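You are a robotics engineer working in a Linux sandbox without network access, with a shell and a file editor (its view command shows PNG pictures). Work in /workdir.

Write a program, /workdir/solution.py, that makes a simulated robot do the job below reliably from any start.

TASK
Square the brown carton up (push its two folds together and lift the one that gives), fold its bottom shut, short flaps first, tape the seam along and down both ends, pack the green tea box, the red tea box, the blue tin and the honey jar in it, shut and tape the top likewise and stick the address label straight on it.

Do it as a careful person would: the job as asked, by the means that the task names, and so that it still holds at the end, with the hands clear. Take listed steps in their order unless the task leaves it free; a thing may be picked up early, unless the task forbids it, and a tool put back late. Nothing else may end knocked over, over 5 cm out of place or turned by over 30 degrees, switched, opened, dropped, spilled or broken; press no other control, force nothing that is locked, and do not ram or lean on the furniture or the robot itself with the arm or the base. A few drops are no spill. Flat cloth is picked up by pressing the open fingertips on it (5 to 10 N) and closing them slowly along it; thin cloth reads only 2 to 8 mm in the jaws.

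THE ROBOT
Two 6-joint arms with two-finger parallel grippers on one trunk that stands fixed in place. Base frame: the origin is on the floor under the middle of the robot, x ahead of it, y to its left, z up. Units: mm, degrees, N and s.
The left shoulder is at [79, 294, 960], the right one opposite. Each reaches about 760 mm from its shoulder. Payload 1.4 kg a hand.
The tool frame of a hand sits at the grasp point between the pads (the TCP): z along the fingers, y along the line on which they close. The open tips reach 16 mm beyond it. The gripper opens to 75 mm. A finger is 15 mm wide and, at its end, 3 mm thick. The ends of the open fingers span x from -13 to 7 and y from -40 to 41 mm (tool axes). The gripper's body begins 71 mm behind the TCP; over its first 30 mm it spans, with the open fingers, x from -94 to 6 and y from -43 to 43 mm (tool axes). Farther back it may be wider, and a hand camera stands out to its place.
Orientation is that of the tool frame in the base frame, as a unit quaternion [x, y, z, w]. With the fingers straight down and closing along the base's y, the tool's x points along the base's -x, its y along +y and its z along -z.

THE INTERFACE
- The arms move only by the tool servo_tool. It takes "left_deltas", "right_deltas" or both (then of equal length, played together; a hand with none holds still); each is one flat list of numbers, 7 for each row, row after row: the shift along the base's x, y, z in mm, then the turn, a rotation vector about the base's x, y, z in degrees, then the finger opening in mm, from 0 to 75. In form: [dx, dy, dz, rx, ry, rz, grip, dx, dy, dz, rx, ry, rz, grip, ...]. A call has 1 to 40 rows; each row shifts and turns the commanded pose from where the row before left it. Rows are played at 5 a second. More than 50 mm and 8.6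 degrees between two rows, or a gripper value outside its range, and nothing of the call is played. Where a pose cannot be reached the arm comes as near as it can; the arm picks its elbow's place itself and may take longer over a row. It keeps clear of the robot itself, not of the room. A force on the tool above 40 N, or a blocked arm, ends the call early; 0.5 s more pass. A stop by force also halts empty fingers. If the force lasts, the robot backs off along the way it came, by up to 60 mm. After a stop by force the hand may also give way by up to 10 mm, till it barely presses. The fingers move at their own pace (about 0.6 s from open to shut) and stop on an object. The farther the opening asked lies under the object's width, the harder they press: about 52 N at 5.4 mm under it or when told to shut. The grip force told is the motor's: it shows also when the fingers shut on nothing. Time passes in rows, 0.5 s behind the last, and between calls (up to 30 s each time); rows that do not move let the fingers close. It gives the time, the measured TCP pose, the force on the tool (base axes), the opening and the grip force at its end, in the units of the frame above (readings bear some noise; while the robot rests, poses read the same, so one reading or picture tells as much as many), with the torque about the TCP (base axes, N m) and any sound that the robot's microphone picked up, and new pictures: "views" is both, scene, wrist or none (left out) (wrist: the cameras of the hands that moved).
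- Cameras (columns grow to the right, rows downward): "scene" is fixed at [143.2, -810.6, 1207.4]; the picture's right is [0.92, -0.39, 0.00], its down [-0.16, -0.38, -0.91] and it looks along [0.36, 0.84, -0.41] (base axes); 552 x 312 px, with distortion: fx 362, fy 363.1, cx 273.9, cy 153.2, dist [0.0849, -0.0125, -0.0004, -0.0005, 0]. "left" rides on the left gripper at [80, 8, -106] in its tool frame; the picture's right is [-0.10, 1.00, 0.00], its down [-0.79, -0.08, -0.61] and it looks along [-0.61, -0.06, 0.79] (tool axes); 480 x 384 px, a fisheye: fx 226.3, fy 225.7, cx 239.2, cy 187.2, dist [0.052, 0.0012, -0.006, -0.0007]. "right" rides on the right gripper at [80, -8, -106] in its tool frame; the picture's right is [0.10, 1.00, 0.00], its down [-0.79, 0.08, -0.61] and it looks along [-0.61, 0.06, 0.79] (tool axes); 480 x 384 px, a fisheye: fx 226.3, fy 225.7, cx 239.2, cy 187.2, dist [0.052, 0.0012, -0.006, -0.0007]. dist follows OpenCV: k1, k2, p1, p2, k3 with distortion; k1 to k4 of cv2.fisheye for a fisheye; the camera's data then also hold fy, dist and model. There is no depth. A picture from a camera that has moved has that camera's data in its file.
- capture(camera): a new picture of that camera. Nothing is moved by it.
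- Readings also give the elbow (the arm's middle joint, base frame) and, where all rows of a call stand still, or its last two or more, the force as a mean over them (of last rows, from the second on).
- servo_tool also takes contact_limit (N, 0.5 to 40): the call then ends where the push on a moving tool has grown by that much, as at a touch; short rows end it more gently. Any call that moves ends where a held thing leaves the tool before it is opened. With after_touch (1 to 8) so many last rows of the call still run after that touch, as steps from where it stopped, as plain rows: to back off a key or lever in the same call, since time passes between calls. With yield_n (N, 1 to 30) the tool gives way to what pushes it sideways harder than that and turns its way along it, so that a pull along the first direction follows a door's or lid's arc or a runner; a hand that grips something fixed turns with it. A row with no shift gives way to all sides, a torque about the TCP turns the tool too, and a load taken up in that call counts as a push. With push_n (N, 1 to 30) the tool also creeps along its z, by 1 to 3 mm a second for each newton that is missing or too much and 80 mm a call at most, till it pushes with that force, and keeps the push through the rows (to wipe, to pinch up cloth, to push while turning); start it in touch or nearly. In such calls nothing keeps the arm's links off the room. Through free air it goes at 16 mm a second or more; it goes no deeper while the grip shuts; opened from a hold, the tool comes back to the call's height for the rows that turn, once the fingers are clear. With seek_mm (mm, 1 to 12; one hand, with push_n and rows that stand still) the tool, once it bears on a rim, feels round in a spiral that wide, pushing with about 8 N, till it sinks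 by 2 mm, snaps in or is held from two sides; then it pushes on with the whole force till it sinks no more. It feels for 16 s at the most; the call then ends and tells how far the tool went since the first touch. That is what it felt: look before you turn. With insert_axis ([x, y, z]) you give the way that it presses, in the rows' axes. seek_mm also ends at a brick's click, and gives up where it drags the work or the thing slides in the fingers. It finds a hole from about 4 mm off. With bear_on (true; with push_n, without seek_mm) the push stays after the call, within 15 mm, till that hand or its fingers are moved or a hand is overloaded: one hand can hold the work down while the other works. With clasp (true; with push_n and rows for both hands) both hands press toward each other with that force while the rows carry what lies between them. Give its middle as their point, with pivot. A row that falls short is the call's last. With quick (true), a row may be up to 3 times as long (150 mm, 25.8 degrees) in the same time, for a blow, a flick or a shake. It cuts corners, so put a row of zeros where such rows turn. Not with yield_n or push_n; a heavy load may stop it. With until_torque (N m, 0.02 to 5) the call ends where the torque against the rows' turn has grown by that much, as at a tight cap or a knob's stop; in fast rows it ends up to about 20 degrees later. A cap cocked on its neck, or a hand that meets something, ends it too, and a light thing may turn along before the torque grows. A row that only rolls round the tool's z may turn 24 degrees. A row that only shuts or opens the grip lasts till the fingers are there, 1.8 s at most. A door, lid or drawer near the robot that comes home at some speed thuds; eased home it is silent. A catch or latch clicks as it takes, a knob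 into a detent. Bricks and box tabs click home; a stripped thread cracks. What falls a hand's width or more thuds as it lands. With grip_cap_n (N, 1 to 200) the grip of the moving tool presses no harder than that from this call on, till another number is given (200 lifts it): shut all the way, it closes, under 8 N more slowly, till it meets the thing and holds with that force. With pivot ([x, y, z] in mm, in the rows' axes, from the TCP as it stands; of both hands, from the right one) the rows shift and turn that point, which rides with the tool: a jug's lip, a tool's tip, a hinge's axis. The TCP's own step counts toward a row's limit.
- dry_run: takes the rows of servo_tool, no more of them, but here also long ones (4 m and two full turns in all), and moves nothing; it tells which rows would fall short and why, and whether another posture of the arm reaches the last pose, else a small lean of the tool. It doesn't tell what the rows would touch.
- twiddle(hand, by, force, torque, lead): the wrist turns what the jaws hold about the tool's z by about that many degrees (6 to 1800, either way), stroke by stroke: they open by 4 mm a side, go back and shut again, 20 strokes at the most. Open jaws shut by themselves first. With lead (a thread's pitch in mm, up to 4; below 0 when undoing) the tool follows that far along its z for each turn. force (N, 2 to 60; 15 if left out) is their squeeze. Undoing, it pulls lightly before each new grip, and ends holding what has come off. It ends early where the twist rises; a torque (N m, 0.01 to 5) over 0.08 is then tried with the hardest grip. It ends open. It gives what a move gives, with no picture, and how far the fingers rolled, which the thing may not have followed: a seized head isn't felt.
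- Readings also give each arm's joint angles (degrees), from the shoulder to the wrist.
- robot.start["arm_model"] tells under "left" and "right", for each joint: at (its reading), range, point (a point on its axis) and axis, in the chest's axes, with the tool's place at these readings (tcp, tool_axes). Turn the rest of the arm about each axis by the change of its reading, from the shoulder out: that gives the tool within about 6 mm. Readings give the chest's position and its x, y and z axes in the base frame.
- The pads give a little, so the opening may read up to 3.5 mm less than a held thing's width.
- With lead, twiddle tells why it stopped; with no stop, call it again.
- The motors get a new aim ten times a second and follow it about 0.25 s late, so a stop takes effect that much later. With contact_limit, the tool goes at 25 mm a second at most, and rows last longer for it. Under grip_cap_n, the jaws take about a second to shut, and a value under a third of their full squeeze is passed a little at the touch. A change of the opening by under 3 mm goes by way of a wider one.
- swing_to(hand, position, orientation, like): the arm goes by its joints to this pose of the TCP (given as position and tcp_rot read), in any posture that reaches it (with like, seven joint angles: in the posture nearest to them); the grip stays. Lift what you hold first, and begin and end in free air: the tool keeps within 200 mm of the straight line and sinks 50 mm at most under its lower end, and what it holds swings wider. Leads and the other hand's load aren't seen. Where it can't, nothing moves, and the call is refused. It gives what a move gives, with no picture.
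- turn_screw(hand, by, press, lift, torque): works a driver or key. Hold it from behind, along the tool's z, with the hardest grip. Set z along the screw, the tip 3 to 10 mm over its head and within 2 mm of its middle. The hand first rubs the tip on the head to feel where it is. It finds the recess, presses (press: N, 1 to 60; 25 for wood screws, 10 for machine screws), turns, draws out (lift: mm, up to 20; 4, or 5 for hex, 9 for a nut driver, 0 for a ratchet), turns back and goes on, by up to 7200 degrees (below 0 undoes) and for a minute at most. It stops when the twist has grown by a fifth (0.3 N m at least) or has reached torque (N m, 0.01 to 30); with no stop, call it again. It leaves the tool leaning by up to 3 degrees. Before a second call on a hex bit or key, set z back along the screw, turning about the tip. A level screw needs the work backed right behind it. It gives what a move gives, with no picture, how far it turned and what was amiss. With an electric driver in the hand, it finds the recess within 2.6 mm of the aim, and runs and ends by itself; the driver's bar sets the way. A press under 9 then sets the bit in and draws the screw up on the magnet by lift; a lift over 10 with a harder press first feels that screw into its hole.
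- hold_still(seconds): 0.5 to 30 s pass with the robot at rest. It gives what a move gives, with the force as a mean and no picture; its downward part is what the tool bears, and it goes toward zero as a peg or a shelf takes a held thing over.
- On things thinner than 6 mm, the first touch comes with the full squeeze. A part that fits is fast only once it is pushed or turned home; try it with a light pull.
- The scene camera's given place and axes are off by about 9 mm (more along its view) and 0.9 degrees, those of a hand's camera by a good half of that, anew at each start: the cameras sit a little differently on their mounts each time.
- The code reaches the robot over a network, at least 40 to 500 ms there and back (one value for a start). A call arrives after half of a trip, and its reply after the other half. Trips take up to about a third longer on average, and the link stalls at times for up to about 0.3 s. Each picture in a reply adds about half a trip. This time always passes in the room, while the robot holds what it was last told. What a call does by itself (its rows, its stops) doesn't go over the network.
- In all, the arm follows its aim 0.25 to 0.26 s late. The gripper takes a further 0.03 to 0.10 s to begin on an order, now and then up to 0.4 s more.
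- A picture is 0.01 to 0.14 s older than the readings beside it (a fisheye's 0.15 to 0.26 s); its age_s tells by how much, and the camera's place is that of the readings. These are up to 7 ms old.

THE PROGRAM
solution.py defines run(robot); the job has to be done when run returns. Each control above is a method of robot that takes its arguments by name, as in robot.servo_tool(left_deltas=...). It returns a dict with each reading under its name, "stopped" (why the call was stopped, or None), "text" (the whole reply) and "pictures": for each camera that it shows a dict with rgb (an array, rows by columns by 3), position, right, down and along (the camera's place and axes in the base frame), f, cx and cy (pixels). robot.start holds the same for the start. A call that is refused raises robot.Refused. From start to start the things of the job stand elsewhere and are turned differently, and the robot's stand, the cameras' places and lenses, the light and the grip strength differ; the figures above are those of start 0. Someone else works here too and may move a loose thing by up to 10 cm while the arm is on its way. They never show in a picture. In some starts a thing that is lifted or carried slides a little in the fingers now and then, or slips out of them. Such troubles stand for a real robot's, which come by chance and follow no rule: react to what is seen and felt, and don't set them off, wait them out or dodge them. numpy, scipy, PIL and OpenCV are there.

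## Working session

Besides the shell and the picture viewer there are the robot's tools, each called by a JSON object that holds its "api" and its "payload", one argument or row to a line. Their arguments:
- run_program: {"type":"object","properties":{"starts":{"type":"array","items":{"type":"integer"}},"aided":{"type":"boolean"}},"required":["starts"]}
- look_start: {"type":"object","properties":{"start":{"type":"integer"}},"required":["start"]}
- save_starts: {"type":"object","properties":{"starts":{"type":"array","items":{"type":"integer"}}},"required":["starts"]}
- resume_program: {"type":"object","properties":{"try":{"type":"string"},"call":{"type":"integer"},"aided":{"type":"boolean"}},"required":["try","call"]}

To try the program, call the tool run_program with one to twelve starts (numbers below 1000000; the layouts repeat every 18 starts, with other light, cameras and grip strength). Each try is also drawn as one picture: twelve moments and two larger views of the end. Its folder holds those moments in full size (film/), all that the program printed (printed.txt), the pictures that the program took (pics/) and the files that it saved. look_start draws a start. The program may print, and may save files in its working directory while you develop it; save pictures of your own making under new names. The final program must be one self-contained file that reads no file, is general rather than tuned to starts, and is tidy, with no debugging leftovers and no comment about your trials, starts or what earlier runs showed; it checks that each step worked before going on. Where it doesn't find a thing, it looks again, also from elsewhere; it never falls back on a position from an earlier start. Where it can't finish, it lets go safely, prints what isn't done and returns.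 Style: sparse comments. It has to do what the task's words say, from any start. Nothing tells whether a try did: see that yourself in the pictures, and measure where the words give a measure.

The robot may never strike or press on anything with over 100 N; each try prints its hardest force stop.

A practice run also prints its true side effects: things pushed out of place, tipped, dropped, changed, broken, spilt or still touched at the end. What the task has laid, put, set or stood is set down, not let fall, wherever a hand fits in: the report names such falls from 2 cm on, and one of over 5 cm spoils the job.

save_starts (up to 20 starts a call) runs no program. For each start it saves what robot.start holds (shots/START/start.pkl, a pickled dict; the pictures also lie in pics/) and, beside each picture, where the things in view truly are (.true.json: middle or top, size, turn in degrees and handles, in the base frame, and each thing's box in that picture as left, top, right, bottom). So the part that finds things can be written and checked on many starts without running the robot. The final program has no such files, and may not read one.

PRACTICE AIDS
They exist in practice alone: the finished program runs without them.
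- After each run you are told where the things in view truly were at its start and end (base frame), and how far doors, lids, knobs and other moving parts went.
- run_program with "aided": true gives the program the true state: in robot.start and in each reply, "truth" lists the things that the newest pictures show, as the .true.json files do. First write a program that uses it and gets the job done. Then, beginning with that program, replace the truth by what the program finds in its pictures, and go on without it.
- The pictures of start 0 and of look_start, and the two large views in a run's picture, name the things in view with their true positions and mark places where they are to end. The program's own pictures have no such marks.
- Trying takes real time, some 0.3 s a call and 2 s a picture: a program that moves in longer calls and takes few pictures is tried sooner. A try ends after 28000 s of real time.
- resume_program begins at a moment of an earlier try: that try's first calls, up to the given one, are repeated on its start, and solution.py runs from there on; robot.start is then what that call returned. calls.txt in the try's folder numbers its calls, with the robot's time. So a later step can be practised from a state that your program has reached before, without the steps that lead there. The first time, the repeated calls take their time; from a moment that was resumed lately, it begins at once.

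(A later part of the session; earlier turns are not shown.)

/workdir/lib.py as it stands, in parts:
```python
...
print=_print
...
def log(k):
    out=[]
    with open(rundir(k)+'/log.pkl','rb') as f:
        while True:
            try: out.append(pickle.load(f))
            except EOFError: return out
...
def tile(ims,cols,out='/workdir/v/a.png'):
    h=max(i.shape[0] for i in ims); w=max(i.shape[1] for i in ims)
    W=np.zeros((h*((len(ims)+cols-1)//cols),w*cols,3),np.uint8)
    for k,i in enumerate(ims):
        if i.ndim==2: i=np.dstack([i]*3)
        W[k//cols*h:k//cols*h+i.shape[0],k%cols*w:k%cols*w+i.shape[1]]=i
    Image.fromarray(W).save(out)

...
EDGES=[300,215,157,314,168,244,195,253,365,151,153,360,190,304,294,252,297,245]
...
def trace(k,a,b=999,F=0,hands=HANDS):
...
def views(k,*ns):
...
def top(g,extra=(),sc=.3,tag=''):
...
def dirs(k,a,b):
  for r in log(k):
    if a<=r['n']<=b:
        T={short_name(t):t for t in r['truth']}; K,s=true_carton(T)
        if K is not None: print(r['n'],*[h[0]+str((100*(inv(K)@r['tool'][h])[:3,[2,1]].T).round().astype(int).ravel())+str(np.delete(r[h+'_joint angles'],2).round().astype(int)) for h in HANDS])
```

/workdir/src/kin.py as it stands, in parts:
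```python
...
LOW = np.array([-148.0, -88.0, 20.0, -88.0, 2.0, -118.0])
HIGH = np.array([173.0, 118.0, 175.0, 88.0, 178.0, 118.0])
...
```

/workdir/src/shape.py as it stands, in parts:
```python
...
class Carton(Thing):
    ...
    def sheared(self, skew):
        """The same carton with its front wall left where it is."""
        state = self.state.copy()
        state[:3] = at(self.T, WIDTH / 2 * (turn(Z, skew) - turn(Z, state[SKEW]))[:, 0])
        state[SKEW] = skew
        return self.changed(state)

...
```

View /workdir/v/a.png

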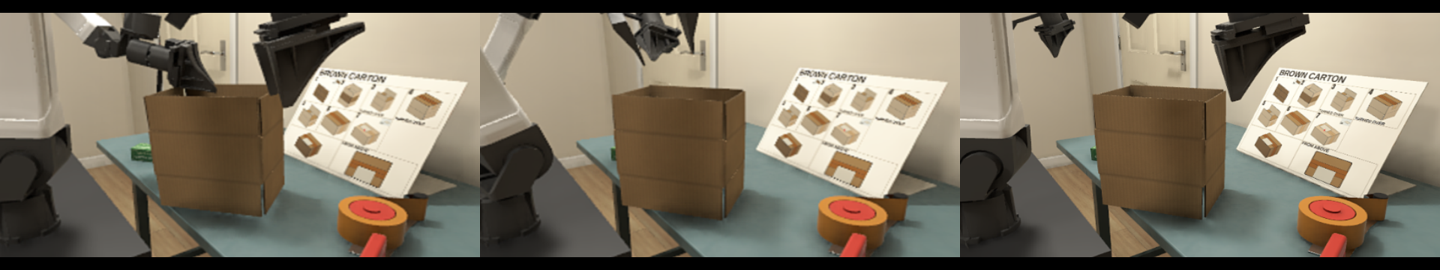

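```bash
cd /workdir && cat > t.py <<'E'
from lib import *
ims=[]
for k,n in (((66,39),51),((66,39),87),((66,47),54),((66,47),106),((66,45),60),((66,45),100)):
    v=[v for v in views(k) if v.n<=n][-1]
    class G: things=dict(v.things); edge=EDGES[k[1]%18]
    if 'carton' not in G.things: print(k,v.n); continue
    ims.append(top(G,[v.things['carton'].sheared(135)],tag=str((k,v.n))))
tile(ims,3)
trace((66,47),56,62,1,['left']); dirs((66,47),60,61)
E
python3 t.py; cat src/shape.py | sed -n '55,150p'
```

```text
56 183 l[-152 144 67][2 -2 -1] C[535 -349 746] [-92 0 90] sk2 
57 187 l[-95 26 131][-29 34 23] C[535 -349 746] [-92 0 90] sk2 
58 188 l[-99 3 133][-40 58 32] C[535 -349 746] [-92 0 90] sk2 
59 189 l[-92 16 133][7 -11 -9] C[535 -349 746] [-92 0 90] sk2 
60 190 l[-93 20 131][-5 2 5] C[535 -349 746] [-92 0 90] sk2 
61 195 l[-97 15 96][4 -84 2] C[535 -349 746] [-92 0 90] sk2 
62 196 l[-98 14 96][3 -1 -3] C[535 -349 746] [-92 0 90] sk2 
60 l[ 60 -70 -37 -30  23 -93][ 57  68  56  15  87 -16] r[ 11 -98 -17 -93  -4 -37][-25   5  85  75  90   1]
61 l[ 59 -63 -51 -34  37 -86][ 56  70  57   7  93 -20] r[ 10 -98 -17 -93  -3 -37][-24   5  85  75  90   1]
}


class Thing:
    """Something on the table; its state is x, y, z and heading."""

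    def __init__(self, name, state):
        self.name, self.state = name, np.array(state, float)

    def changed(self, state):
        twin = copy.copy(self)
        twin.state = np.array(state, float)
        return twin

    @property
    def T(self):
        return pose(self.state[:3], turn(Z, self.state[3]))

    def parts(self):
        T = self.T @ spun(X, 54.5) if self.name == 'leaflet' else self.T
        return [(T, prism) for prism in SHAPES[self.name]]

    def boxes(self):
        return [prism.box(T) for T, prism in self.parts()]


LENGTH, WIDTH, HEIGHT, BOARD, FLAP = 220.0, 150.0, 101.5, 3.5, 75.8
RIGHT, BACK, LEFT, FRONT = range(4)
SKEW, NEAR, FAR = 4, slice(5, 9), slice(9, 13)
CREASES = [HEIGHT / 2 - BOARD, HEIGHT / 2] * 2
WALLS = [slab((-n / 2 - 1, -c, -BOARD / 2), (n / 2 + 1, c, BOARD / 2), CARD) for n, c in zip([WIDTH, LENGTH] * 2, CREASES)]
FLAPS = [slab((2.8 - n / 2, 0, -BOARD / 2), (n / 2 - 2.8, FLAP, BOARD / 2), CARD) for n in [WIDTH, LENGTH] * 4]


class Carton(Thing):
    """T lies in the middle, with x along the length and z toward the end being worked on; roll turns it about x.

    The state goes on with the angle between the walls and those of the four near and the four far flaps.
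    """

    def __init__(self, x, y, yaw):
        super().__init__('carton', [x, y, TABLE + 6.2, yaw, 2.1] + [0.0] * 8)
        self.roll = 90.0

    @property
    def T(self):
        return super().T @ spun(X, self.roll)

    def wall(self, k):
        skew = self.state[SKEW]
        side = pose(WIDTH / 2 * turn(Z, skew)[:, 0]) if k % 2 else pose(LENGTH / 2 * X, turn(Z, skew - 180.0))
        return spun(Z, 180.0 * (k // 2)) @ side @ pose(BOARD / 2 * Y)

    def hinge(self, k, angle=None):
        """Frame of flap k in the carton: x along its crease, y out of the carton, z toward its edge."""
        angle = self.state[5 + k] if angle is None else angle
        return self.wall(k % 4) @ spun(Y, 180.0 * (k // 4)) @ pose(CREASES[k % 4] * Z, turn(X, angle))

    def parts(self):
        frames = np.array([self.hinge(k) for k in range(8)] + [self.wall(k) for k in range(4)])
        return list(zip(self.T @ frames @ spun(X, 90.0), FLAPS + WALLS))

    def folded(self, angles):
        state = self.state.copy()
        for k, angle in angles.items():
            state[5 + k] = angle
        return self.changed(state)

    def sheared(self, skew):
        """The same carton with its front wall left where it is."""
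        state = self.state.copy()
        state[:3] = at(self.T, WIDTH / 2 * (turn(Z, skew) - turn(Z, state[SKEW]))[:, 0])
        state[SKEW] = skew
        return self.changed(state)

    def reversed(self):
        """The same carton, told from its other end."""
        order = np.array([RIGHT, FRONT, LEFT, BACK])
        twin = self.changed([*self.state[:SKEW], 180.0 - self.state[SKEW], *self.state[FAR][order], *self.state[NEAR][order]])
        twin.roll = wrap(self.roll + 180.0)
        return twin

    @property
    def closed(self):
        return self.state[FAR].min() > 80.0

    @property
    def place(self):
        return np.array([*self.state[[0, 1, 3]], self.roll])

    def placed(self, x, y, yaw, roll):
        """The same carton resting on the table elsewhere."""
        twin = self.changed([x, y, 0.0, yaw, *self.state[SKEW:]])
        twin.roll = roll
        twin.state[2] = TABLE - min(at(T, prism.corners)[:, 2].min() for T, prism in twin.parts())
        return twin
```

View /workdir/v/a.png

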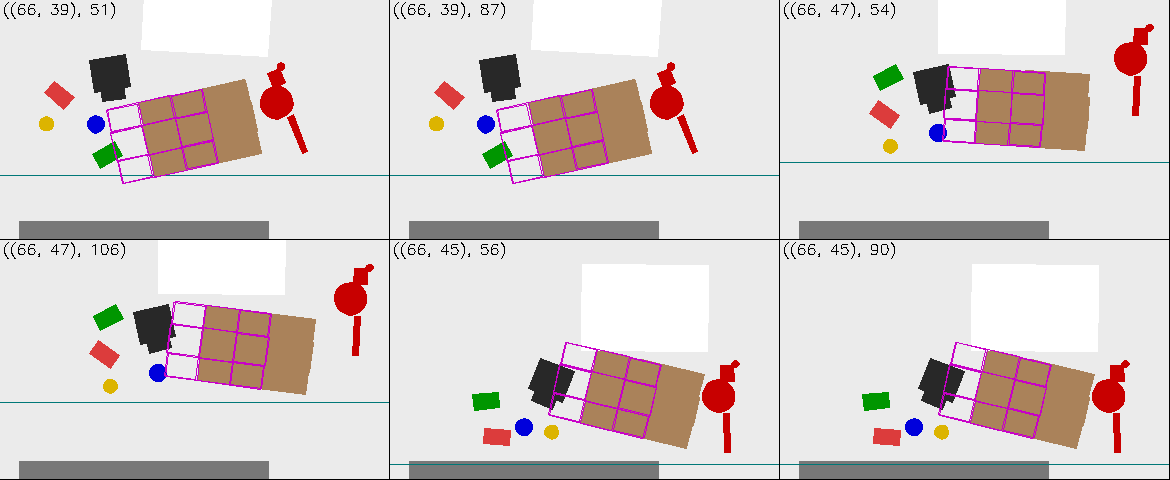

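```bash
cd /workdir && grep -H -E " held r" runs/06[0-6]*/out.txt | sed 's/runs\///; s/\/out.txt//; s/_start/_/' | cut -c1-110; grep -H -E " pin " runs/06[56]*/out.txt | awk '{print $1,$4,$5,$6}' | sed 's/runs\///; s/\/out.txt//; s/_start/_/' | tr '\n' ';'; cat > t.py <<'E'
from lib import *
print()
trace((66,39),113,119,1,['right']); trace((66,45),115,122,1,['right']); dirs((66,45),119,120)
for r in log((66,45)):
    if 116<=r['n']<=121: print(r['n'],r['right_wrist_force'])
E
python3 t.py; sed -n '38,55p' src/shape.py | cut -c1-200
```

```text
061_21:#85 t278 held r[-46 -101 107] dC[-26 -12 -5][2 4 -0] fb2 lw135
061_26:#96 t279 held r[-34 -100 111] dC[-26 -13 -19][-1 -4 0] lw135 rb4
061_27:#123 t361 held r[-27 -102 109] dC[-23 -13 -6][-0 -1 -0] lt2 lw135 rb4
061_29:#96 t295 held r[-28 -113 110] dC[-8 -2 -7][4 -8 0] fb-2 lw135 rb5
061_33:#81 t268 held r[-36 -103 111] dC[-31 -13 -4][0 -4 0] lw135 rb3
066_26:#120 t329 held r[-35 -102 112] dC[-31 -13 -7][-0 -2 0] lw135 rb3
066_30:#155 t413 held r[-25 -102 112] dC[-19 -12 -2][1 -2 0] lb3 lw135 rb3
066_31:#120 t322 held r[-38 -102 111] dC[-34 -14 -7][0 -3 0] lw135 rb3
066_39:#118 t396 held r[-41 -110 100] dC[-45 12 -24][5 -17 1] bb25 fb5 lt13 lw97 rb2
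066_39:#147 t508 held r[-32 -113 125] dC[25 -6 -6][3 -22 1] bb10 bt-2 lb-5 lw135 rb4
066_40:#157 t429 held r[-45 -97 110] dC[-47 -13 -8][-0 -2 0] lw135
066_45:#154 t422 held r[-19 -110 113] dC[-9 1 5][6 -3 0] bb-4 lb8 lw135 rb4
066_51:#116 t349 held r[-35 -105 111] dC[-30 -14 -4][0 -4 0] lw135 rb3
066_26:#103 9.1 6.7 -0.4;066_30:why 13.6 1:lee=-1.1 1:room41=0.3;066_30:#101 4.6 3.2 -0.1;066_30:#143 6.8 6.1 0.1;066_31:#103 9.1 5.4 0.2;066_39:#101 9.4 4.6 -0.7;066_39:#135 7.2 5.2 0.3;066_40:why 22.7 1:lee=-1.8 1:room41=-0.1;066_40:why 2.0 1:lee=0.2 ;066_40:#140 7.3 6.2 0.3;066_45:why 1.6 1:lee=0.4 ;066_45:#104 9.2 3.4 0.4;066_45:why 1.6 1:lee=0.3 1:room38=0.2;066_45:#143 5.9 5.5 1.2;066_51:why 2.6 1:room48=0.3 ;066_51:#100 8.8 8.6 0.4;
113 359 r[51 74 111][-13 -5 -3] C[461 -74 813] [-75 0 90] sk112 rb6
114 360 r[54 68 114][-4 0 0] C[460 -74 813] [-75 0 90] sk113 rb5
115 364 r[92 63 113][-4 1 1] C[478 -65 816] [-91 0 90] sk75 
116 373 r[93 63 113][-1 7 0] C[477 -64 816] [-91 0 90] sk74 
117 379 r[77 29 113][-55 -90 -3] C[469 -33 822] [-92 0 95] sk96 bb24 fb5 lt13
118 396 r[77 28 114][-50 -82 -3] C[469 -33 822] [-92 0 95] sk97 bb25 fb5 lt13
119 404 r[178 84 69][7 18 -2] C[470 -68 811] [-93 0 90] sk65 bb12 rb-3
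115 310 r[67 81 111][5 26 2] C[396 -284 818] [-98 0 90] sk96 rb6
116 313 r[43 73 112][10 29 1] C[400 -256 810] [-98 0 90] sk118 rb6
117 314 r[45 70 113][15 17 2] C[401 -256 809] [-98 0 90] sk119 rb6
118 317 r[46 70 113][17 21 2] C[400 -256 809] [-98 0 90] sk119 rb5
119 324 r[46 70 114][18 23 1] C[400 -255 809] [-98 0 90] sk119 rb5
120 330 r[36 53 115][-200 -351 -41] C[394 -250 801] [-105 0 91] sk134 rb4
121 331 r[36 53 115][-199 -350 -42] C[394 -250 801] [-105 0 91] sk134 rb4
122 331 r[36 53 116][-3 -2 -1] C[395 -250 800] [-105 0 91] sk134 rb4
119 l[-15 -96 -22 -85   1  53][-25   5  86  74  90   0] r[-49 -87 -12 -87  49  -2][-19  -3 132  48  62  -5]
120 l[-17 -97 -19 -78   2  62][-25   5  86  74  90   0] r[-38 -92  -2 -92  38   0][ -7  -3 137  40  70  11]
116 [1.6, -4.4, 0.6]
117 [0.7, -1.2, 2.3]
118 [-0.2, -0.6, 1.2]
119 [-1.1, -1.1, 1.4]
120 [-1.3, -1.0, 3.4]
121 [-1.3, -0.9, 3.1]

def drum(centre, radius, low, high, colour=None):
    a = np.arange(0, 360, 20)
    return Prism(centre + radius / cd(10) * np.column_stack([cd(a), sd(a)]), low, high, colour)


GOODS = ('green tea box', 'red tea box', 'blue tin', 'honey jar')
SHAPES = {
    'green tea box': [slab((-42.5, -26, 0), (42.5, 26, 40), GREEN)],
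    'red tea box': [slab((-42.5, -26, 0), (42.5, 26, 40), RED)],
    'blue tin': [drum((0, 0), 28.5, 0, 39.5, GOLD)],
    'honey jar': [drum((0, 0), 23, 0, 30), drum((0, 0), 21.5, 30, 40.5, GOLD)],
    'label feeder': [slab((-60, -49, 0), (60, 59.5, 73.5), DARK), slab((-38.5, -83.3, 74.5), (38.5, 32, 75), WHITE)],
    'label': [slab((-57, -38, -0.5), (57, 38, 0), WHITE)],
    'tape gun': [slab((-153, -27.5, 11), (-23, -7.5, 45), RED), drum((36, 8), 54, 0, 53, TAPE),
                 drum((36, 8), 36.5, 53, 54, RED), drum((141.5, -50.5), 12, 0, 54, DARK), slab((85, -45, 0), (138, 0, 5))],
    'leaflet': [slab((-210, 0, -120), (210, 322, 0), WHITE)],
}
```

```bash
cd /workdir && cat > t.py <<'E'
from lib import *
for st,n in ((26,120),(31,120),(40,157),(45,154)):
    trace((66,st),n-5,n+1,1,['right']); dirs((66,st),n,n)
E
python3 t.py | sed 's/l\[[^]]*\]\[[^]]*\] //'
```

```text
115 294 r[46 76 105][-2 7 1] C[480 -102 810] [-89 0 90] sk117 rb4
116 295 r[50 71 106][2 -7 1] C[480 -102 810] [-89 0 90] sk118 rb3
117 298 r[49 71 106][4 -3 0] C[480 -102 810] [-89 0 90] sk118 rb3
118 307 r[50 70 106][4 -1 0] C[480 -102 810] [-89 0 90] sk118 rb3
119 313 r[36 55 107][-82 -134 -5] C[481 -74 796] [-90 0 90] sk135 rb3
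120 329 r[36 55 108][-79 -131 -6] C[481 -73 797] [-91 0 90] sk135 rb3
121 337 r[128 79 98][11 16 -1] C[480 -120 819] [-92 0 90] sk93 
120 r[-46 -89   1 -89  46   1][ 18  26 105  43  65  19]
115 289 r[45 78 104][-8 -7 2] C[510 -32 811] [-97 0 90] sk116 rb4
116 290 r[50 69 106][-2 -3 0] C[510 -32 811] [-97 0 90] sk116 rb3
117 293 r[51 68 106][-4 -3 1] C[510 -32 811] [-97 0 90] sk116 rb3
118 300 r[51 68 106][-2 0 1] C[510 -32 811] [-98 0 90] sk116 rb3
119 306 r[37 54 107][-62 -91 -5] C[517 2 796] [-99 0 90] sk135 rb3
120 322 r[37 54 107][-60 -88 -5] C[517 2 796] [-99 0 90] sk135 rb3
121 330 r[131 81 96][7 5 0] C[509 -43 819] [-99 0 90] sk93 
120 r[-47 -88   3 -88  47   3][27 34 92 38 67 39]
152 392 r[48 70 101][14 49 5] C[403 -121 810] [-95 0 90] sk119 
153 394 r[51 66 103][23 46 4] C[403 -121 809] [-95 0 90] sk119 
154 396 r[51 66 103][22 43 5] C[403 -121 809] [-95 0 90] sk119 
155 406 r[51 65 103][22 43 5] C[404 -121 810] [-95 0 90] sk118 
156 412 r[41 54 104][-75 -146 5] C[411 -78 796] [-97 0 90] sk135 
157 429 r[42 53 104][-73 -145 5] C[411 -78 796] [-97 0 90] sk135 
158 436 r[143 73 95][29 66 -1] C[404 -124 819] [-98 0 90] sk93 
157 r[-49 -87   2 -87  49   3][ 21  10 128  31  66  30]
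149 387 r[47 77 102][-5 -3 -1] C[392 -251 809] [-113 0 90] sk120 
150 388 r[50 71 100][2 0 0] C[392 -251 809] [-113 0 90] sk120 
151 391 r[50 71 100][4 4 -1] C[392 -251 809] [-113 0 90] sk119 
152 400 r[50 70 100][3 4 0] C[392 -251 809] [-113 0 90] sk119 
153 406 r[31 53 99][-179 -272 68] C[389 -244 811] [-116 0 96] sk135 bb-4 lb8 rb4
154 422 r[31 53 98][-176 -266 64] C[389 -243 811] [-117 0 96] sk135 bb-4 lb8 rb4
155 430 r[109 77 97][9 21 -6] C[375 -283 819] [-115 0 90] sk93 
154 r[-37 -88  30 -93  37  -4][ -3   8 129  45  67  23]
```

```bash
cd /workdir && cat > t.py <<'E'
from lib import *
trace((66,39),109,112,1)
for r in log((66,39)):
    if 109<=r['n']<=112: print(r['n'],np.delete(r['right_joint angles'],2),r['aim']['right'],r['right_wrist_force'],r['left_wrist_force'])
print(LOW,HIGH)
E
python3 t.py; grep -H -E " arc (50|70|95) " runs/066*/out.txt | awk '{print $1,$4,$5,$6,$7,$8,$9,$10,$11,$(NF-1),$NF}' | sed 's/runs\/066_start//; s/\/out.txt:#[0-9]*//' | cut -c1-70
```

```text
109 346 l[-89 -29 121][-1 -69 -5] r[139 49 100][-12 29 2] C[484 -177 779] [-76 0 90] sk27 
110 349 l[-73 -50 120][-3 -65 -2] r[122 67 100][-14 22 3] C[481 -161 799] [-76 0 90] sk48 rb4
111 352 l[-70 -55 117][14 -97 -3] r[113 70 100][-55 31 13] C[483 -148 809] [-74 -2 90] sk53 rb5
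112 356 l[-24 -69 119][20 -89 -7] r[76 82 103][-18 27 7] C[468 -105 819] [-75 0 91] sk87 rb6
109 [-18.1  32.4  98.6  50.   58.6 -32.6] [-18.   32.2  98.5  51.8  56.4 -31.7] [2.4, -4.1, -0.7] [0.0, -0.8, 7.3]
110 [-14.   25.5 100.1  53.5  58.  -27.6] [-13.9  25.1 100.3  55.1  55.9 -26.9] [1.5, -3.5, 0.2] [0.1, -1.2, 6.7]
111 [ -9.2  20.  102.9  49.6  61.5 -22. ] [ -7.8  18.7 103.7  54.6  55.9 -19.8] [4.5, -6.6, -2.5] [-3.0, 1.7, 8.6]
112 [  1.6  12.9 109.4  47.1  60.2  -9.6] [  1.7  13.  109.5  48.6  57.2  -8.9] [4.6, -2.7, 1.0] [-0.2, -0.6, 7.3]
[-148.  -88.   20.  -88.    2. -118.] [173. 118. 175.  88. 178. 118.]
26 50 [-1.1 -4 -1 ] [1.8 -8 -7.9] lw47 rb4
26 70 [3.2 -4.1 -0.8] [2 -8.2 -8 ] lw68 rb4
26 95 [4.8 -2.5 0.4] [1.6 -8.4 -9 ] lw93 rb4
30 50 [-1.7 -3.3 -2 ] [1.8 -5.3 -4.7] fb-2 lw47
30 70 [-0.3 -4.7 -3.6] [2.2 -5.2 -3.7] dC[-1 0] lw67
30 95 [2.8 -2.7 -3.6] [2.7 -5.1 -3.6] dC[-2 0] lw92
30 70 [7.4 0.7 -2.8] [-6.2 -5.6 -7 ] 0] lw72
30 95 [5.3 -0.9 -2.1] [-6.2 -5.6 -7 ] 0] lw96
31 50 [1.4 -3 -2.5] [1.9 -5.6 -8.8] dC[0 lw48 rb4
31 70 [4.1 -3 -1.4] [2.2 -5.9 -8.8] dC[1 lw68 rb4
31 95 [5.1 -2.7 -0.4] [2.2 -5.9 -8.8] dC[0 lw94 rb4
39 50 [0.3 -2.7 -0.2] [4.6 -9.2 -9 ] lw48 rb4
39 70 [-25.8 -14.1 6.9] [8.1 -15.6 -11.3] dC[9 lw53 rb5
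39 95 [-0.5 -2.6 1 ] [11.6 -12.2 -8.3] lw87 rb6
39 70 [7.4 3.6 -7.7] [-1.6 -5.7 -7.3] dC[-6 bb11 lw73
39 95 [4.7 4.3 -6.8] [-1.3 -5.9 -7.4] dC[1 lw94 rb3
40 50 [-10.6 -11.4 7.3] [0.9 -6.9 -7.1] dC[4 -0] lw44
40 70 [-5.1 -7.6 3.2] [1.1 -7.2 -7.2] dC[3 0] lw66
40 95 [3.1 -8 6.9] [1.1 -7.2 -7.2] dC[-1 0] lw94
45 50 [4.2 0.6 3.6] [0.7 -5.4 -9.7] dC[-2 lw49 rb5
45 70 [8.5 2.4 4.2] [1.2 -6.4 -9.7] dC[-3 lw70 rb6
45 95 [9.1 5 3.9] [1.2 -6.4 -9.7] dC[-4 lw96 rb6
45 95 [6.7 1.8 -0.4] [-3.7 -5.5 -7.1] dC[-3 -0] lw97
51 50 [-0.8 -2 -2.1] [2.1 -8.7 -8.2] dC[1 lw48 rb4
51 70 [0.5 -2.3 -2.4] [2.1 -8.7 -8.2] dC[2 lw68 rb5
51 95 [4.3 -1.9 -1.3] [2.1 -8.7 -8.2] dC[1 lw94 rb5
```

```bash
cd /workdir && grep -H taped runs/066*/out.txt | sed 's/runs\/066_start//; s/\/out.txt//' | cut -c1-130; sed -n '/== s4/,/taped/p' runs/066_start45/out.txt | cut -c1-110; cat > t.py <<'E'
from lib import *
ims=[]
for st,ns in ((45,range(352,361)),(40,range(355,364))):
    vs=views((66,st),*ns); print([v.n for v in vs])
    ims+=[v.raw.astype(np.uint8)[20:260,60:420] for v in vs[:4]]
tile(ims,4)
E
python3 t.py
```

```text
26:#321 t815 taped [80 73 11 14 73 75 75 72 71 68 77] dC[-1 -1 0][-0 0 0] bb90 fb90 lb93 lw90 rb90
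26:#691 t1664 taped [73 75 10 15 74 74 73 69 70 66 72] dC[-1 -1 0][0 0 -0] bt90 ft90 lt93 lw90 rt90
30:#355 t860 taped [77 70 6 8 75 76 71 73 68 67 69] dC[1 -2 -1][-0 0 0] bb90 fb90 lb94 lw90 rb90
31:#313 t819 taped [77 79 9 10 76 76 76 76 73 71 72] dC[0 -1 -0][-0 -0 0] bb90 fb90 lb93 lw90 rb90
31:#671 t1621 taped [76 75 35 33 74 78 79 76 74 71 68] dC[-2 -1 -0][-0 -0 0] bt90 ft90 lt92 lw90 rt90
40:#353 t895 taped [68 68 0 -0 -2 -2 -6 -14 -5 0 -6] dC[1 -0 -0][-0 -0 0] bb53 fb52 lb92 lw91 rb88
40:#365 t923 taped [62 64 -0 2 -4 -5 -3 -9 0 -0 -7] dC[2 1 -1][-0 -0 0] bb53 fb52 lb92 lw91 rb88
40:#458 t1125 taped [68 69 24 28 76 76 76 73 72 70 70] dC[1 -0 -1][-0 0 0] bb90 fb90 lb92 lw91 rb90
45:#354 t918 taped [74 78 0 0 80 79 78 76 69 63 58] dC[-1 -1 0][-0 -0 0] bb90 fb90 lb94 lw90 rb90
45:#362 t935 taped [75 79 0 0 81 81 79 78 73 66 63] dC[0 -2 -0][-0 -0 0] bb90 fb90 lb94 lw90 rb90
45:#453 t1144 taped [74 77 0 0 80 80 78 74 69 63 58] dC[0 -1 -1][-0 0 0] bb90 fb90 lb93 lw90 rb90
45:#461 t1159 taped [79 80 0 0 80 81 80 78 73 67 63] dC[1 -2 -1][-0 0 0] bb90 fb90 lb93 lw90 rb90
45:#552 t1364 taped [76 77 0 0 80 80 78 75 68 63 59] dC[-2 -0 1][-0 -0 -0] bb90 fb90 lb93 lw90 rb90
45:#560 t1380 taped [75 75 0 0 80 82 78 77 72 67 63] dC[0 -1 -0][-0 0 0] bb90 fb90 lb93 lw90 rb90
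51:#332 t901 taped [74 70 7 10 76 78 76 77 71 68 65] dC[-2 -1 0][-0 0 0] bb90 fb90 lb92 lw90 rb90
51:#707 t1830 taped [55 61 35 35 73 75 74 76 69 67 68] dC[-2 -0 0][-0 -0 1] bt90 ft90 lt91 lw90 rt90
#274 t756 == s4 [90 88 46 94 36] dC[1 -2 -0][-0 0 0] bb45 fb37 lb94 lw90 rb86
#301 t810 122 7 [0 0 0] [-5 -3 -6] r dC[0 -2 -0][-0 0 1] bb90 fb90 ft2 lb94 lw90 rb90
#302 t811 122 22 [-0 0.1 -0.8] [-5 -0 1]
#303 t812 122 36 [-0 -0 -0.6] [-5 2 -1] r
#304 t814 123 48 [-0 0.5 -1.1] [-1 0 1]
#305 t815 124 62 [-0 0.4 -0.9] [-1 -1 2]
#306 t816 119 70 [-0 0 -0.5] [13 1 2]
#307 t817 119 70 [0.4 -0.1 -0.3] [5 2 -0]
#308 t818 119 70 [0.6 0.2 -0.6] [1 1 -1]
#309 t819 104 70 [0.7 0.5 -0.9] [1 -0 1]
#310 t821 100 63 [0.7 0.4 -0.7] [-1 1 1]
#311 t822 88 63 [0.6 0.5 -0.7] [-8 2 0] r
#312 t824 66 63 [0.3 0.9 -0.7] [-9 -2 -0] r
#313 t826 44 63 [-0 0.8 -0.7] [-3 -1 0] r
#320 t839 20 63 [-0.1 0.8 -0.7] [9 1 0] r dC[0 -2 -0][0 0 1] bb90 fb90 lb94 lw90 rb90
#321 t843 -10 63 [0.3 0.7 -0.7] [4 1 -0] r
#322 t846 -40 63 [0.5 0.7 -0.7] [5 0 -0] r
#323 t849 -65 63 [0.9 1 -0.7] [3 -1 -1] r
#324 t851 -85 63 [1.2 1.1 -0.7] [5 -3 -1] r
#325 t853 -98 63 [1.5 1.1 -0.7] [4 -1 -1]
#326 t854 -108 64 [1.9 1.3 -0.7] [3 0 1]
#327 t855 -122 64 [2.4 2 -0.7] [-1 1 -1]
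#328 t856 -128 54 [2.4 2.1 -0.8] [-4 3 0]
#329 t857 -128 54 [2.1 2.3 -0.5] [0 1 -1]
#330 t858 -127 42 [2.1 2.3 -0.7] [1 1 -1]
#331 t860 -122 38 [2.2 2.2 -1 ] [2 4 -1] r
#332 t861 -122 22 [1.9 2.4 -0.9] [2 2 1] r
#333 t862 -122 4 [1.6 2.5 -0.7] [3 1 1] r
#334 t864 -128 4 [1.6 2.6 -0.5] [-4 0 -5]
#335 ['heard: snap']
#335 t867 -128 4 [1.6 2.6 -0.5] [-0 -5 -7]
#354 t918 taped [74 78 0 0 80 79 78 76 69 63 58] dC[-1 -1 0][-0 -0 0] bb90 fb90 lb94 lw90 rb90
[352, 354, 356, 358, 360]
[355, 357, 359, 361, 363]
```

View /workdir/v/a.png

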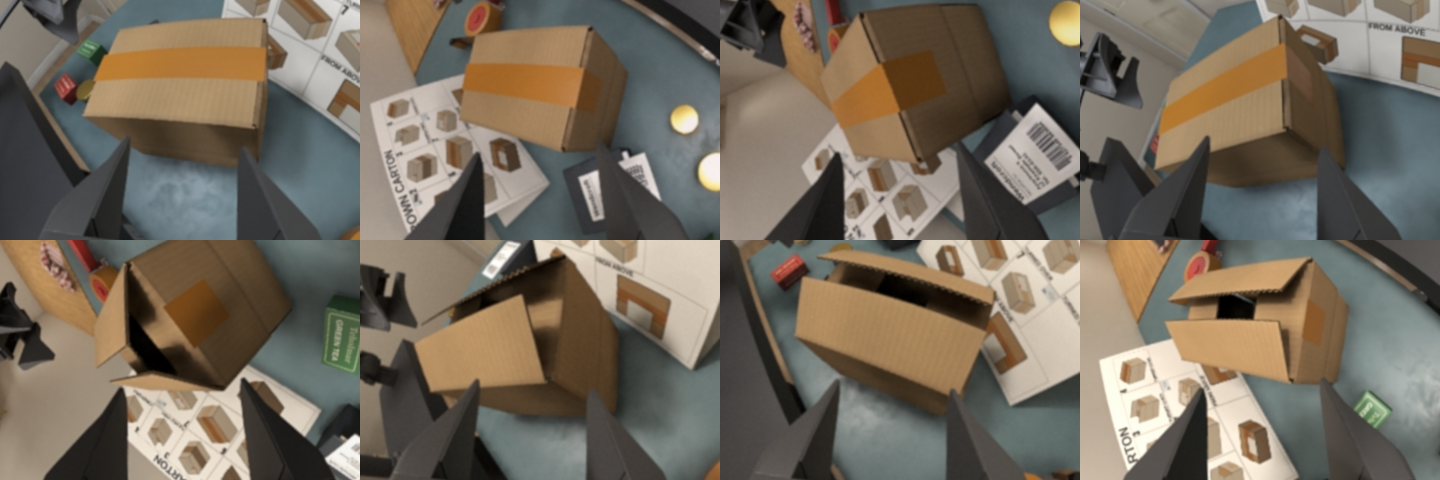

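```bash
cd /workdir && sed -n '/== s4/,/taped/p' runs/066_start40/out.txt | cut -c1-100 | tr '\n' '|' | sed 's/#[0-9]* t[0-9]* //g'; echo; echo; sed -n '/TROUBLE the tape/,/taped/p' runs/066_start40/out.txt | cut -c1-100 | tr '\n' '|' | sed 's/#[0-9]* t[0-9]* //g'; echo; echo; sed -n '/== s11/,$p' runs/066_start30/out.txt | cut -c1-150; echo;  sed -n '/== s10/,$p' runs/066_start40/out.txt | cut -c1-170 | head -30; for s in 26 30 31 45 51; do grep -E "^#[0-9]+ t[0-9]+ -?[0-9]+ [0-9]+ \[" runs/066_start$s/out.txt | sed -E 's/ dC.*//' | awk '{ if ($3==122 && $4==7) printf " "; printf "%s", ($NF=="r")?"r":"."}'; echo; done
```

```text
== s4 [91 87 39 91 46] dC[1 0 -0][-0 0 0] bb40 fb38 lb92 lw90 rb86|122 7 [0 0 0] [-3 -1 -4] dC[1 0 -0][0 0 1] bb90 fb90 lb92 lw90 rb90|122 22 [-0 0.4 -0.7] [-3 1 1]|122 36 [-0 0.3 -0.6] [-3 0 -1]|123 48 [-0 0.5 -0.8] [-1 -1 -3]|124 62 [-0 0.8 -1.3] [-2 -1 -0]|119 70 [-0.1 0.6 -1.2] [10 5 5]|119 70 [0.3 0.6 -0.7] [3 2 -0]|104 70 [0.4 0.9 -1 ] [3 1 -1]|100 63 [0.6 1 -1.2] [2 3 0] r|88 63 [0.6 1.3 -1.2] [-10 0 -1]|66 63 [0.1 1.5 -1.2] [-8 -2 -0]|44 63 [-0.2 1.5 -1.2] [-3 -0 -1]|20 63 [-0.4 1.5 -1.2] [10 -5 -1] dC[1 -1 -0][0 0 0] bb90 fb88 lb92 lw90 rb90|-10 63 [0.3 1.1 -1.2] [2 -0 -1] r dC[1 -1 -0][0 0 0] bb90 fb53 lb92 lw90 rb90|-40 63 [0.4 1.1 -1.2] [2 -2 -2] dC[1 -0 -0][0 0 0] bb90 fb53 lb92 lw90 rb90|-65 63 [0.5 1 -1.2] [5 -1 -2]|-85 63 [0.8 1.2 -1.2] [7 -1 -2]|-98 63 [1.4 1.6 -1.2] [5 -1 -2]|-108 64 [1.8 2.1 -1.2] [5 -2 -0]|-122 64 [2.1 2 -1.2] [6 -1 2]|-122 64 [2.4 2 -1.2] [4 -0 1]|-122 64 [2.5 1.9 -1.3] [2 -0 0]|-128 54 [2.6 1.9 -1.4] [-2 3 2]|-127 42 [2.3 2.1 -1.1] [1 1 1]|-122 38 [2.2 2.2 -1 ] [2 2 0] r dC[2 -0 -0][0 0 0] bb90 fb53 lb92 lw90 rb90|-122 22 [2 2.2 -0.9] [2 1 3] r dC[2 -1 -0][0 0 0] bb90 fb53 lb92 lw90 rb90|-122 4 [1.9 2.4 -0.5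] [3 3 0] r|-128 4 [1.6 2.5 -0.4] [-4 1 -5]|#334 ['heard: snap']|-128 4 [1.6 2.5 -0.4] [-1 -1 -7] dC[4 1 -0][0 0 0] bb90 bt2 fb53 lb92 lw92 rb90|taped [68 68 0 -0 -2 -2 -6 -14 -5 0 -6] dC[1 -0 -0][-0 -0 0] bb53 fb52 lb92 lw91 rb88|

#365 TROUBLE the tape does not run along the seam and down both ends seal:1639|122 7 [0 0 0] [-2 -1 -3] r dC[1 2 -1][0 0 0] bb90 fb90 lb92 lw91 rb90|122 22 [-0 0.2 -0.4] [-3 -2 -1] r|122 36 [-0 -0.1 -0.4] [-3 0 1]|123 48 [-0 -0.1 -0.3] [0 -3 -4]|124 62 [-0 -0.1 -0.7] [1 1 4]|124 62 [0 -0.5 -0.1] [2 0 -1]|119 70 [0.1 -0.4 -0.2] [13 5 5]|119 70 [0.5 -0.3 0.1] [3 3 0]|104 70 [0.6 0.1 -0.1] [1 0 -1]|100 63 [0.6 0.2 -0.3] [-0 1 -3] r|88 63 [0.6 0.3 -0.3] [-11 -4 -5]|66 63 [0.2 0.1 -0.3] [-10 -5 -5] r|44 63 [-0.2 -0.1 -0.3] [-3 -3 -5] r|20 63 [-0.3 -0.3 -0.3] [6 -2 -5] r dC[0 2 -1][0 0 0] bb90 fb90 lb92 lw91 rb90|-10 63 [0.1 -0.5 -0.3] [-2 -1 -5] r|-40 63 [-0.1 -0.7 -0.3] [-4 2 -5] r|-65 63 [-0.3 -0.7 -0.3] [1 2 -4] r|-85 63 [-0 -0.1 -0.3] [2 3 -3] r|-98 63 [0.6 0.9 -0.3] [5 -1 -3] r|-108 64 [1 1.3 -0.3] [8 -1 -1]|-122 64 [1.7 1.8 -0.3] [7 -1 3]|-122 64 [2.2 2.1 -0.3] [3 0 0]|-128 54 [2.3 2.1 -0.4] [3 1 3]|-127 42 [2.3 2.1 -0.2] [3 -1 2]|-122 38 [2.3 2 -0.1] [8 -2 -1] r|-122 22 [2.3 1.7 -0.3] [9 -2 0] r dC[1 2 -1][0 0 0] bb90 fb90 lb92 lw91 rb90|-122 4 [2.3 1.3 -0.3] [9 -2 2] r|#437 ['heard: snap']|-128 4 [2.3 1 -0.2] [1 2 0] dC[1 1 -1][0 0 0] bb90 fb90 lb92 lw91 rb90|taped [68 69 24 28 76 76 76 73 72 70 70] dC[1 -0 -1][-0 0 0] bb90 fb90 lb92 lw91 rb90|

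#596 t1435 == s11 [91 87 34 93 35] dC[1 -1 -1][-0 0 -0] bt36 ft35 lt93 lw90 rt86
#626 t1495 122 7 [0 0 0] [-1 -0 -4] dC[1 -1 -1][0 0 -0] bt90 ft90 lt93 lw90 rt90
#627 t1497 122 22 [-0 0.5 -0.8] [-2 1 2]
#628 t1498 122 36 [-0 0.5 -0.6] [-2 -0 2]
#629 t1500 123 48 [-0 0.2 -0.2] [-0 -3 -3]
#630 t1501 124 62 [-0 0.1 -0.5] [-3 -1 -3]
#631 t1502 119 70 [-0.1 0.4 -0.9] [12 1 2]
#632 t1503 119 70 [0.4 -0.1 -0.5] [5 2 2]
#633 t1504 119 70 [0.6 -0 -0.4] [2 3 2]
#634 t1505 104 70 [0.6 0.2 -0.4] [-1 -1 -2]
#635 t1507 100 63 [0.6 0.3 -0.7] [-4 -2 -2]
#636 t1509 88 63 [0.5 0.2 -0.7] [-11 -0 -3]
#637 t1510 66 63 [0 0.3 -0.7] [-9 -3 -4]
#638 t1512 44 63 [-0.3 0.2 -0.7] [-0 -2 -4]
#645 t1525 20 63 [-0.3 0 -0.7] [4 -2 -4] dC[1 -1 -1][0 0 -0] bt53 ft90 lt93 lw90 rt90
#646 t1528 -10 63 [-0 -0.2 -0.7] [-1 -1 -3]
#647 t1532 -40 63 [-0.1 -0.3 -0.7] [0 0 -3]
#648 t1534 -65 63 [-0.1 -0.3 -0.7] [3 0 -2]
#649 t1537 -85 63 [0.3 0 -0.7] [2 0 -3]
#650 t1538 -98 63 [0.6 0.4 -0.7] [2 2 -2]
#651 t1539 -108 64 [1.1 1.1 -0.7] [6 -2 0]
#652 t1540 -122 64 [1.6 1.4 -0.7] [7 -1 6]
#653 t1541 -122 64 [2.2 2 -0.3] [3 -2 -1]
#654 t1542 -128 54 [2.4 1.9 -0.6] [1 2 2] dC[1 -1 -1][-0 0 -0] bt53 ft90 lt93 lw90 rt90
#655 t1543 -127 42 [2.4 2 -0.4] [2 0 2]
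#656 t1545 -122 38 [2.4 2 -0.2] [8 0 3]
#657 t1546 -122 22 [2.3 2.1 0.2] [8 1 1]
#658 t1547 -122 4 [2.3 2.1 0.4] [8 -1 1] dC[1 -1 -1][0 0 -0] bt53 ft90 lt93 lw90 rt90
#659 t1550 -128 4 [2.3 2 0.5] [1 1 -5]
#660 t1552 -128 4 [2.3 2 0.5] [4 -4 -5]
#661 t1554 -128 4 [2.3 2 0.5] [6 -6 -8]
#662 t1556 -128 4 [2.3 2 0.5] [7 -7 -9] dC[1 -1 -1][-0 0 -0] bt53 ft90 lt93 lw90 rt90
#662 TROUBLE the tape is not cut seal:1633 tape:1608
#663 MOVED green tea box [28 -58 1]
#663 MOVED red tea box [30 -60 0]
#663 MOVED blue tin [31 -56 0]
#663 MOVED honey jar [33 -58 0]
#668 ["right hand out of reach, approached as far as the arm can: row 23 (row 23: the arm can't take that pose from this posture; short by 9.0 mm and 
EXC Failed('a move was cut short') run:2014 attempt:1875 let_go:1864 leave_gun:1532 travel:942 travel:802 move:710 play:727

#642 t1579 == s10 [89 -2 -2 -0 -3] dC[-1 2 -2][0 -0 0] lw91
#650 MOVED green tea box [23 7 -2]
#650 MOVED red tea box [23 8 -2]
#650 MOVED blue tin [22 8 -1]
#650 MOVED honey jar [22 8 0]
#650 t1598 lead 2.5 dC[-3 25 -2][-0 0 -0] ft-3 lw91
#673 t1660 ends [3.2 3.8] l[-52 -0 49] r[55 0 48] dC[0 1 -3][0 0 -0] lt98 lw91 rt92
#691 t1698 deep 4.2 r[-80 -5 -2] dC[0 1 -3][-0 -0 -0] lt155 lw91 rt48
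#698 t1726 tucked [89.3 48.3 -3.4 94.7 -3.7] dC[-0 0 -2][0 0 0] lt94 lw91 rt48
#709 t1745 deep 2.9 r[56 21 39] dC[-0 0 -2][-0 -0 0] lt94 rt100 rw91
#715 t1768 twist 2.5 [1.7 -0.2 -1 ] dC[-1 1 -2][0 -0 -0] bt62 lt94 lw91 rt100
#726 t1800 twist 2.5 [-0.8 -1.1 -1.1] dC[0 1 -2][0 0 0] bt33 ft63 lt94 lw90 rt88
#733 t1817 == s11 [91 88 34 95 32] dC[0 0 -2][0 0 -0] bt33 ft34 lt94 lw90 rt85
#742 MOVED green tea box [-7 1 -4]
#742 MOVED red tea box [-3 -8 -2]
#742 t1833 lead 2.5 dC[4 -6 -2][-0 -0 8] bt33 ft32 lt94 lw90 rt85
#777 t1919 122 7 [0 0 0] [-4 -2 -4] dC[1 -12 -1][-0 0 4] bt35 ft46 lt94 lw90 rt87
#778 t1920 122 22 [-0 0.3 -0.6] [-4 -1 1]
#779 t1922 122 36 [-0 -0.2 -0.2] [-5 1 1]
#780 t1924 123 48 [-0 -0 -0.2] [-3 1 -2]
#781 t1925 124 62 [-0 0.5 -0.8] [-3 0 -1]
#782 t1926 119 70 [-0.1 0.7 -0.9] [12 4 5] dC[2 -12 -1][-0 0 4] bt35 ft46 lt94 lw90 rt87
#783 t1927 119 70 [0.3 0.5 -0.5] [2 1 1]
#784 t1929 104 70 [0.4 0.7 -0.5] [-3 -0 -1]
#785 t1930 100 63 [0.3 0.8 -0.6] [-6 3 4]
#786 t1932 88 63 [-0.1 1.2 -0.6] [-20 3 3]
#787 t1934 66 63 [-1 1.8 -0.6] [-44 2 2]
#788 t1936 44 63 [-2.2 2.1 -0.6] [-68 2 2] dC[2 -12 -1][-0 0 4] bt35 ft45 lt94 lw90 rt87
#789 ['stopped in row 11 (left hand): the held thing left the tool; the commanded pose is now the measured one']
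#789 MOVED green tea box [-15 11 0]
 rr......r.rrrrrrrr.....rrr. r........r.rrrrrrrr......rrr..
 rr......r.rrrrrrr......rrr.. ...............................
 rr......r.rrrrrrr.....rrr.. rr.......rrrrrrrr.....rrr..
 r.r.......rrrrrrrr......rrr.. r.r......r.rrrrrrr.......r... rrr.....r.rrrrrrr.....rrr..
 rr......r.rrrrrrr.....rrr.. rr......r.rrrrrrr....r.rrr..
```

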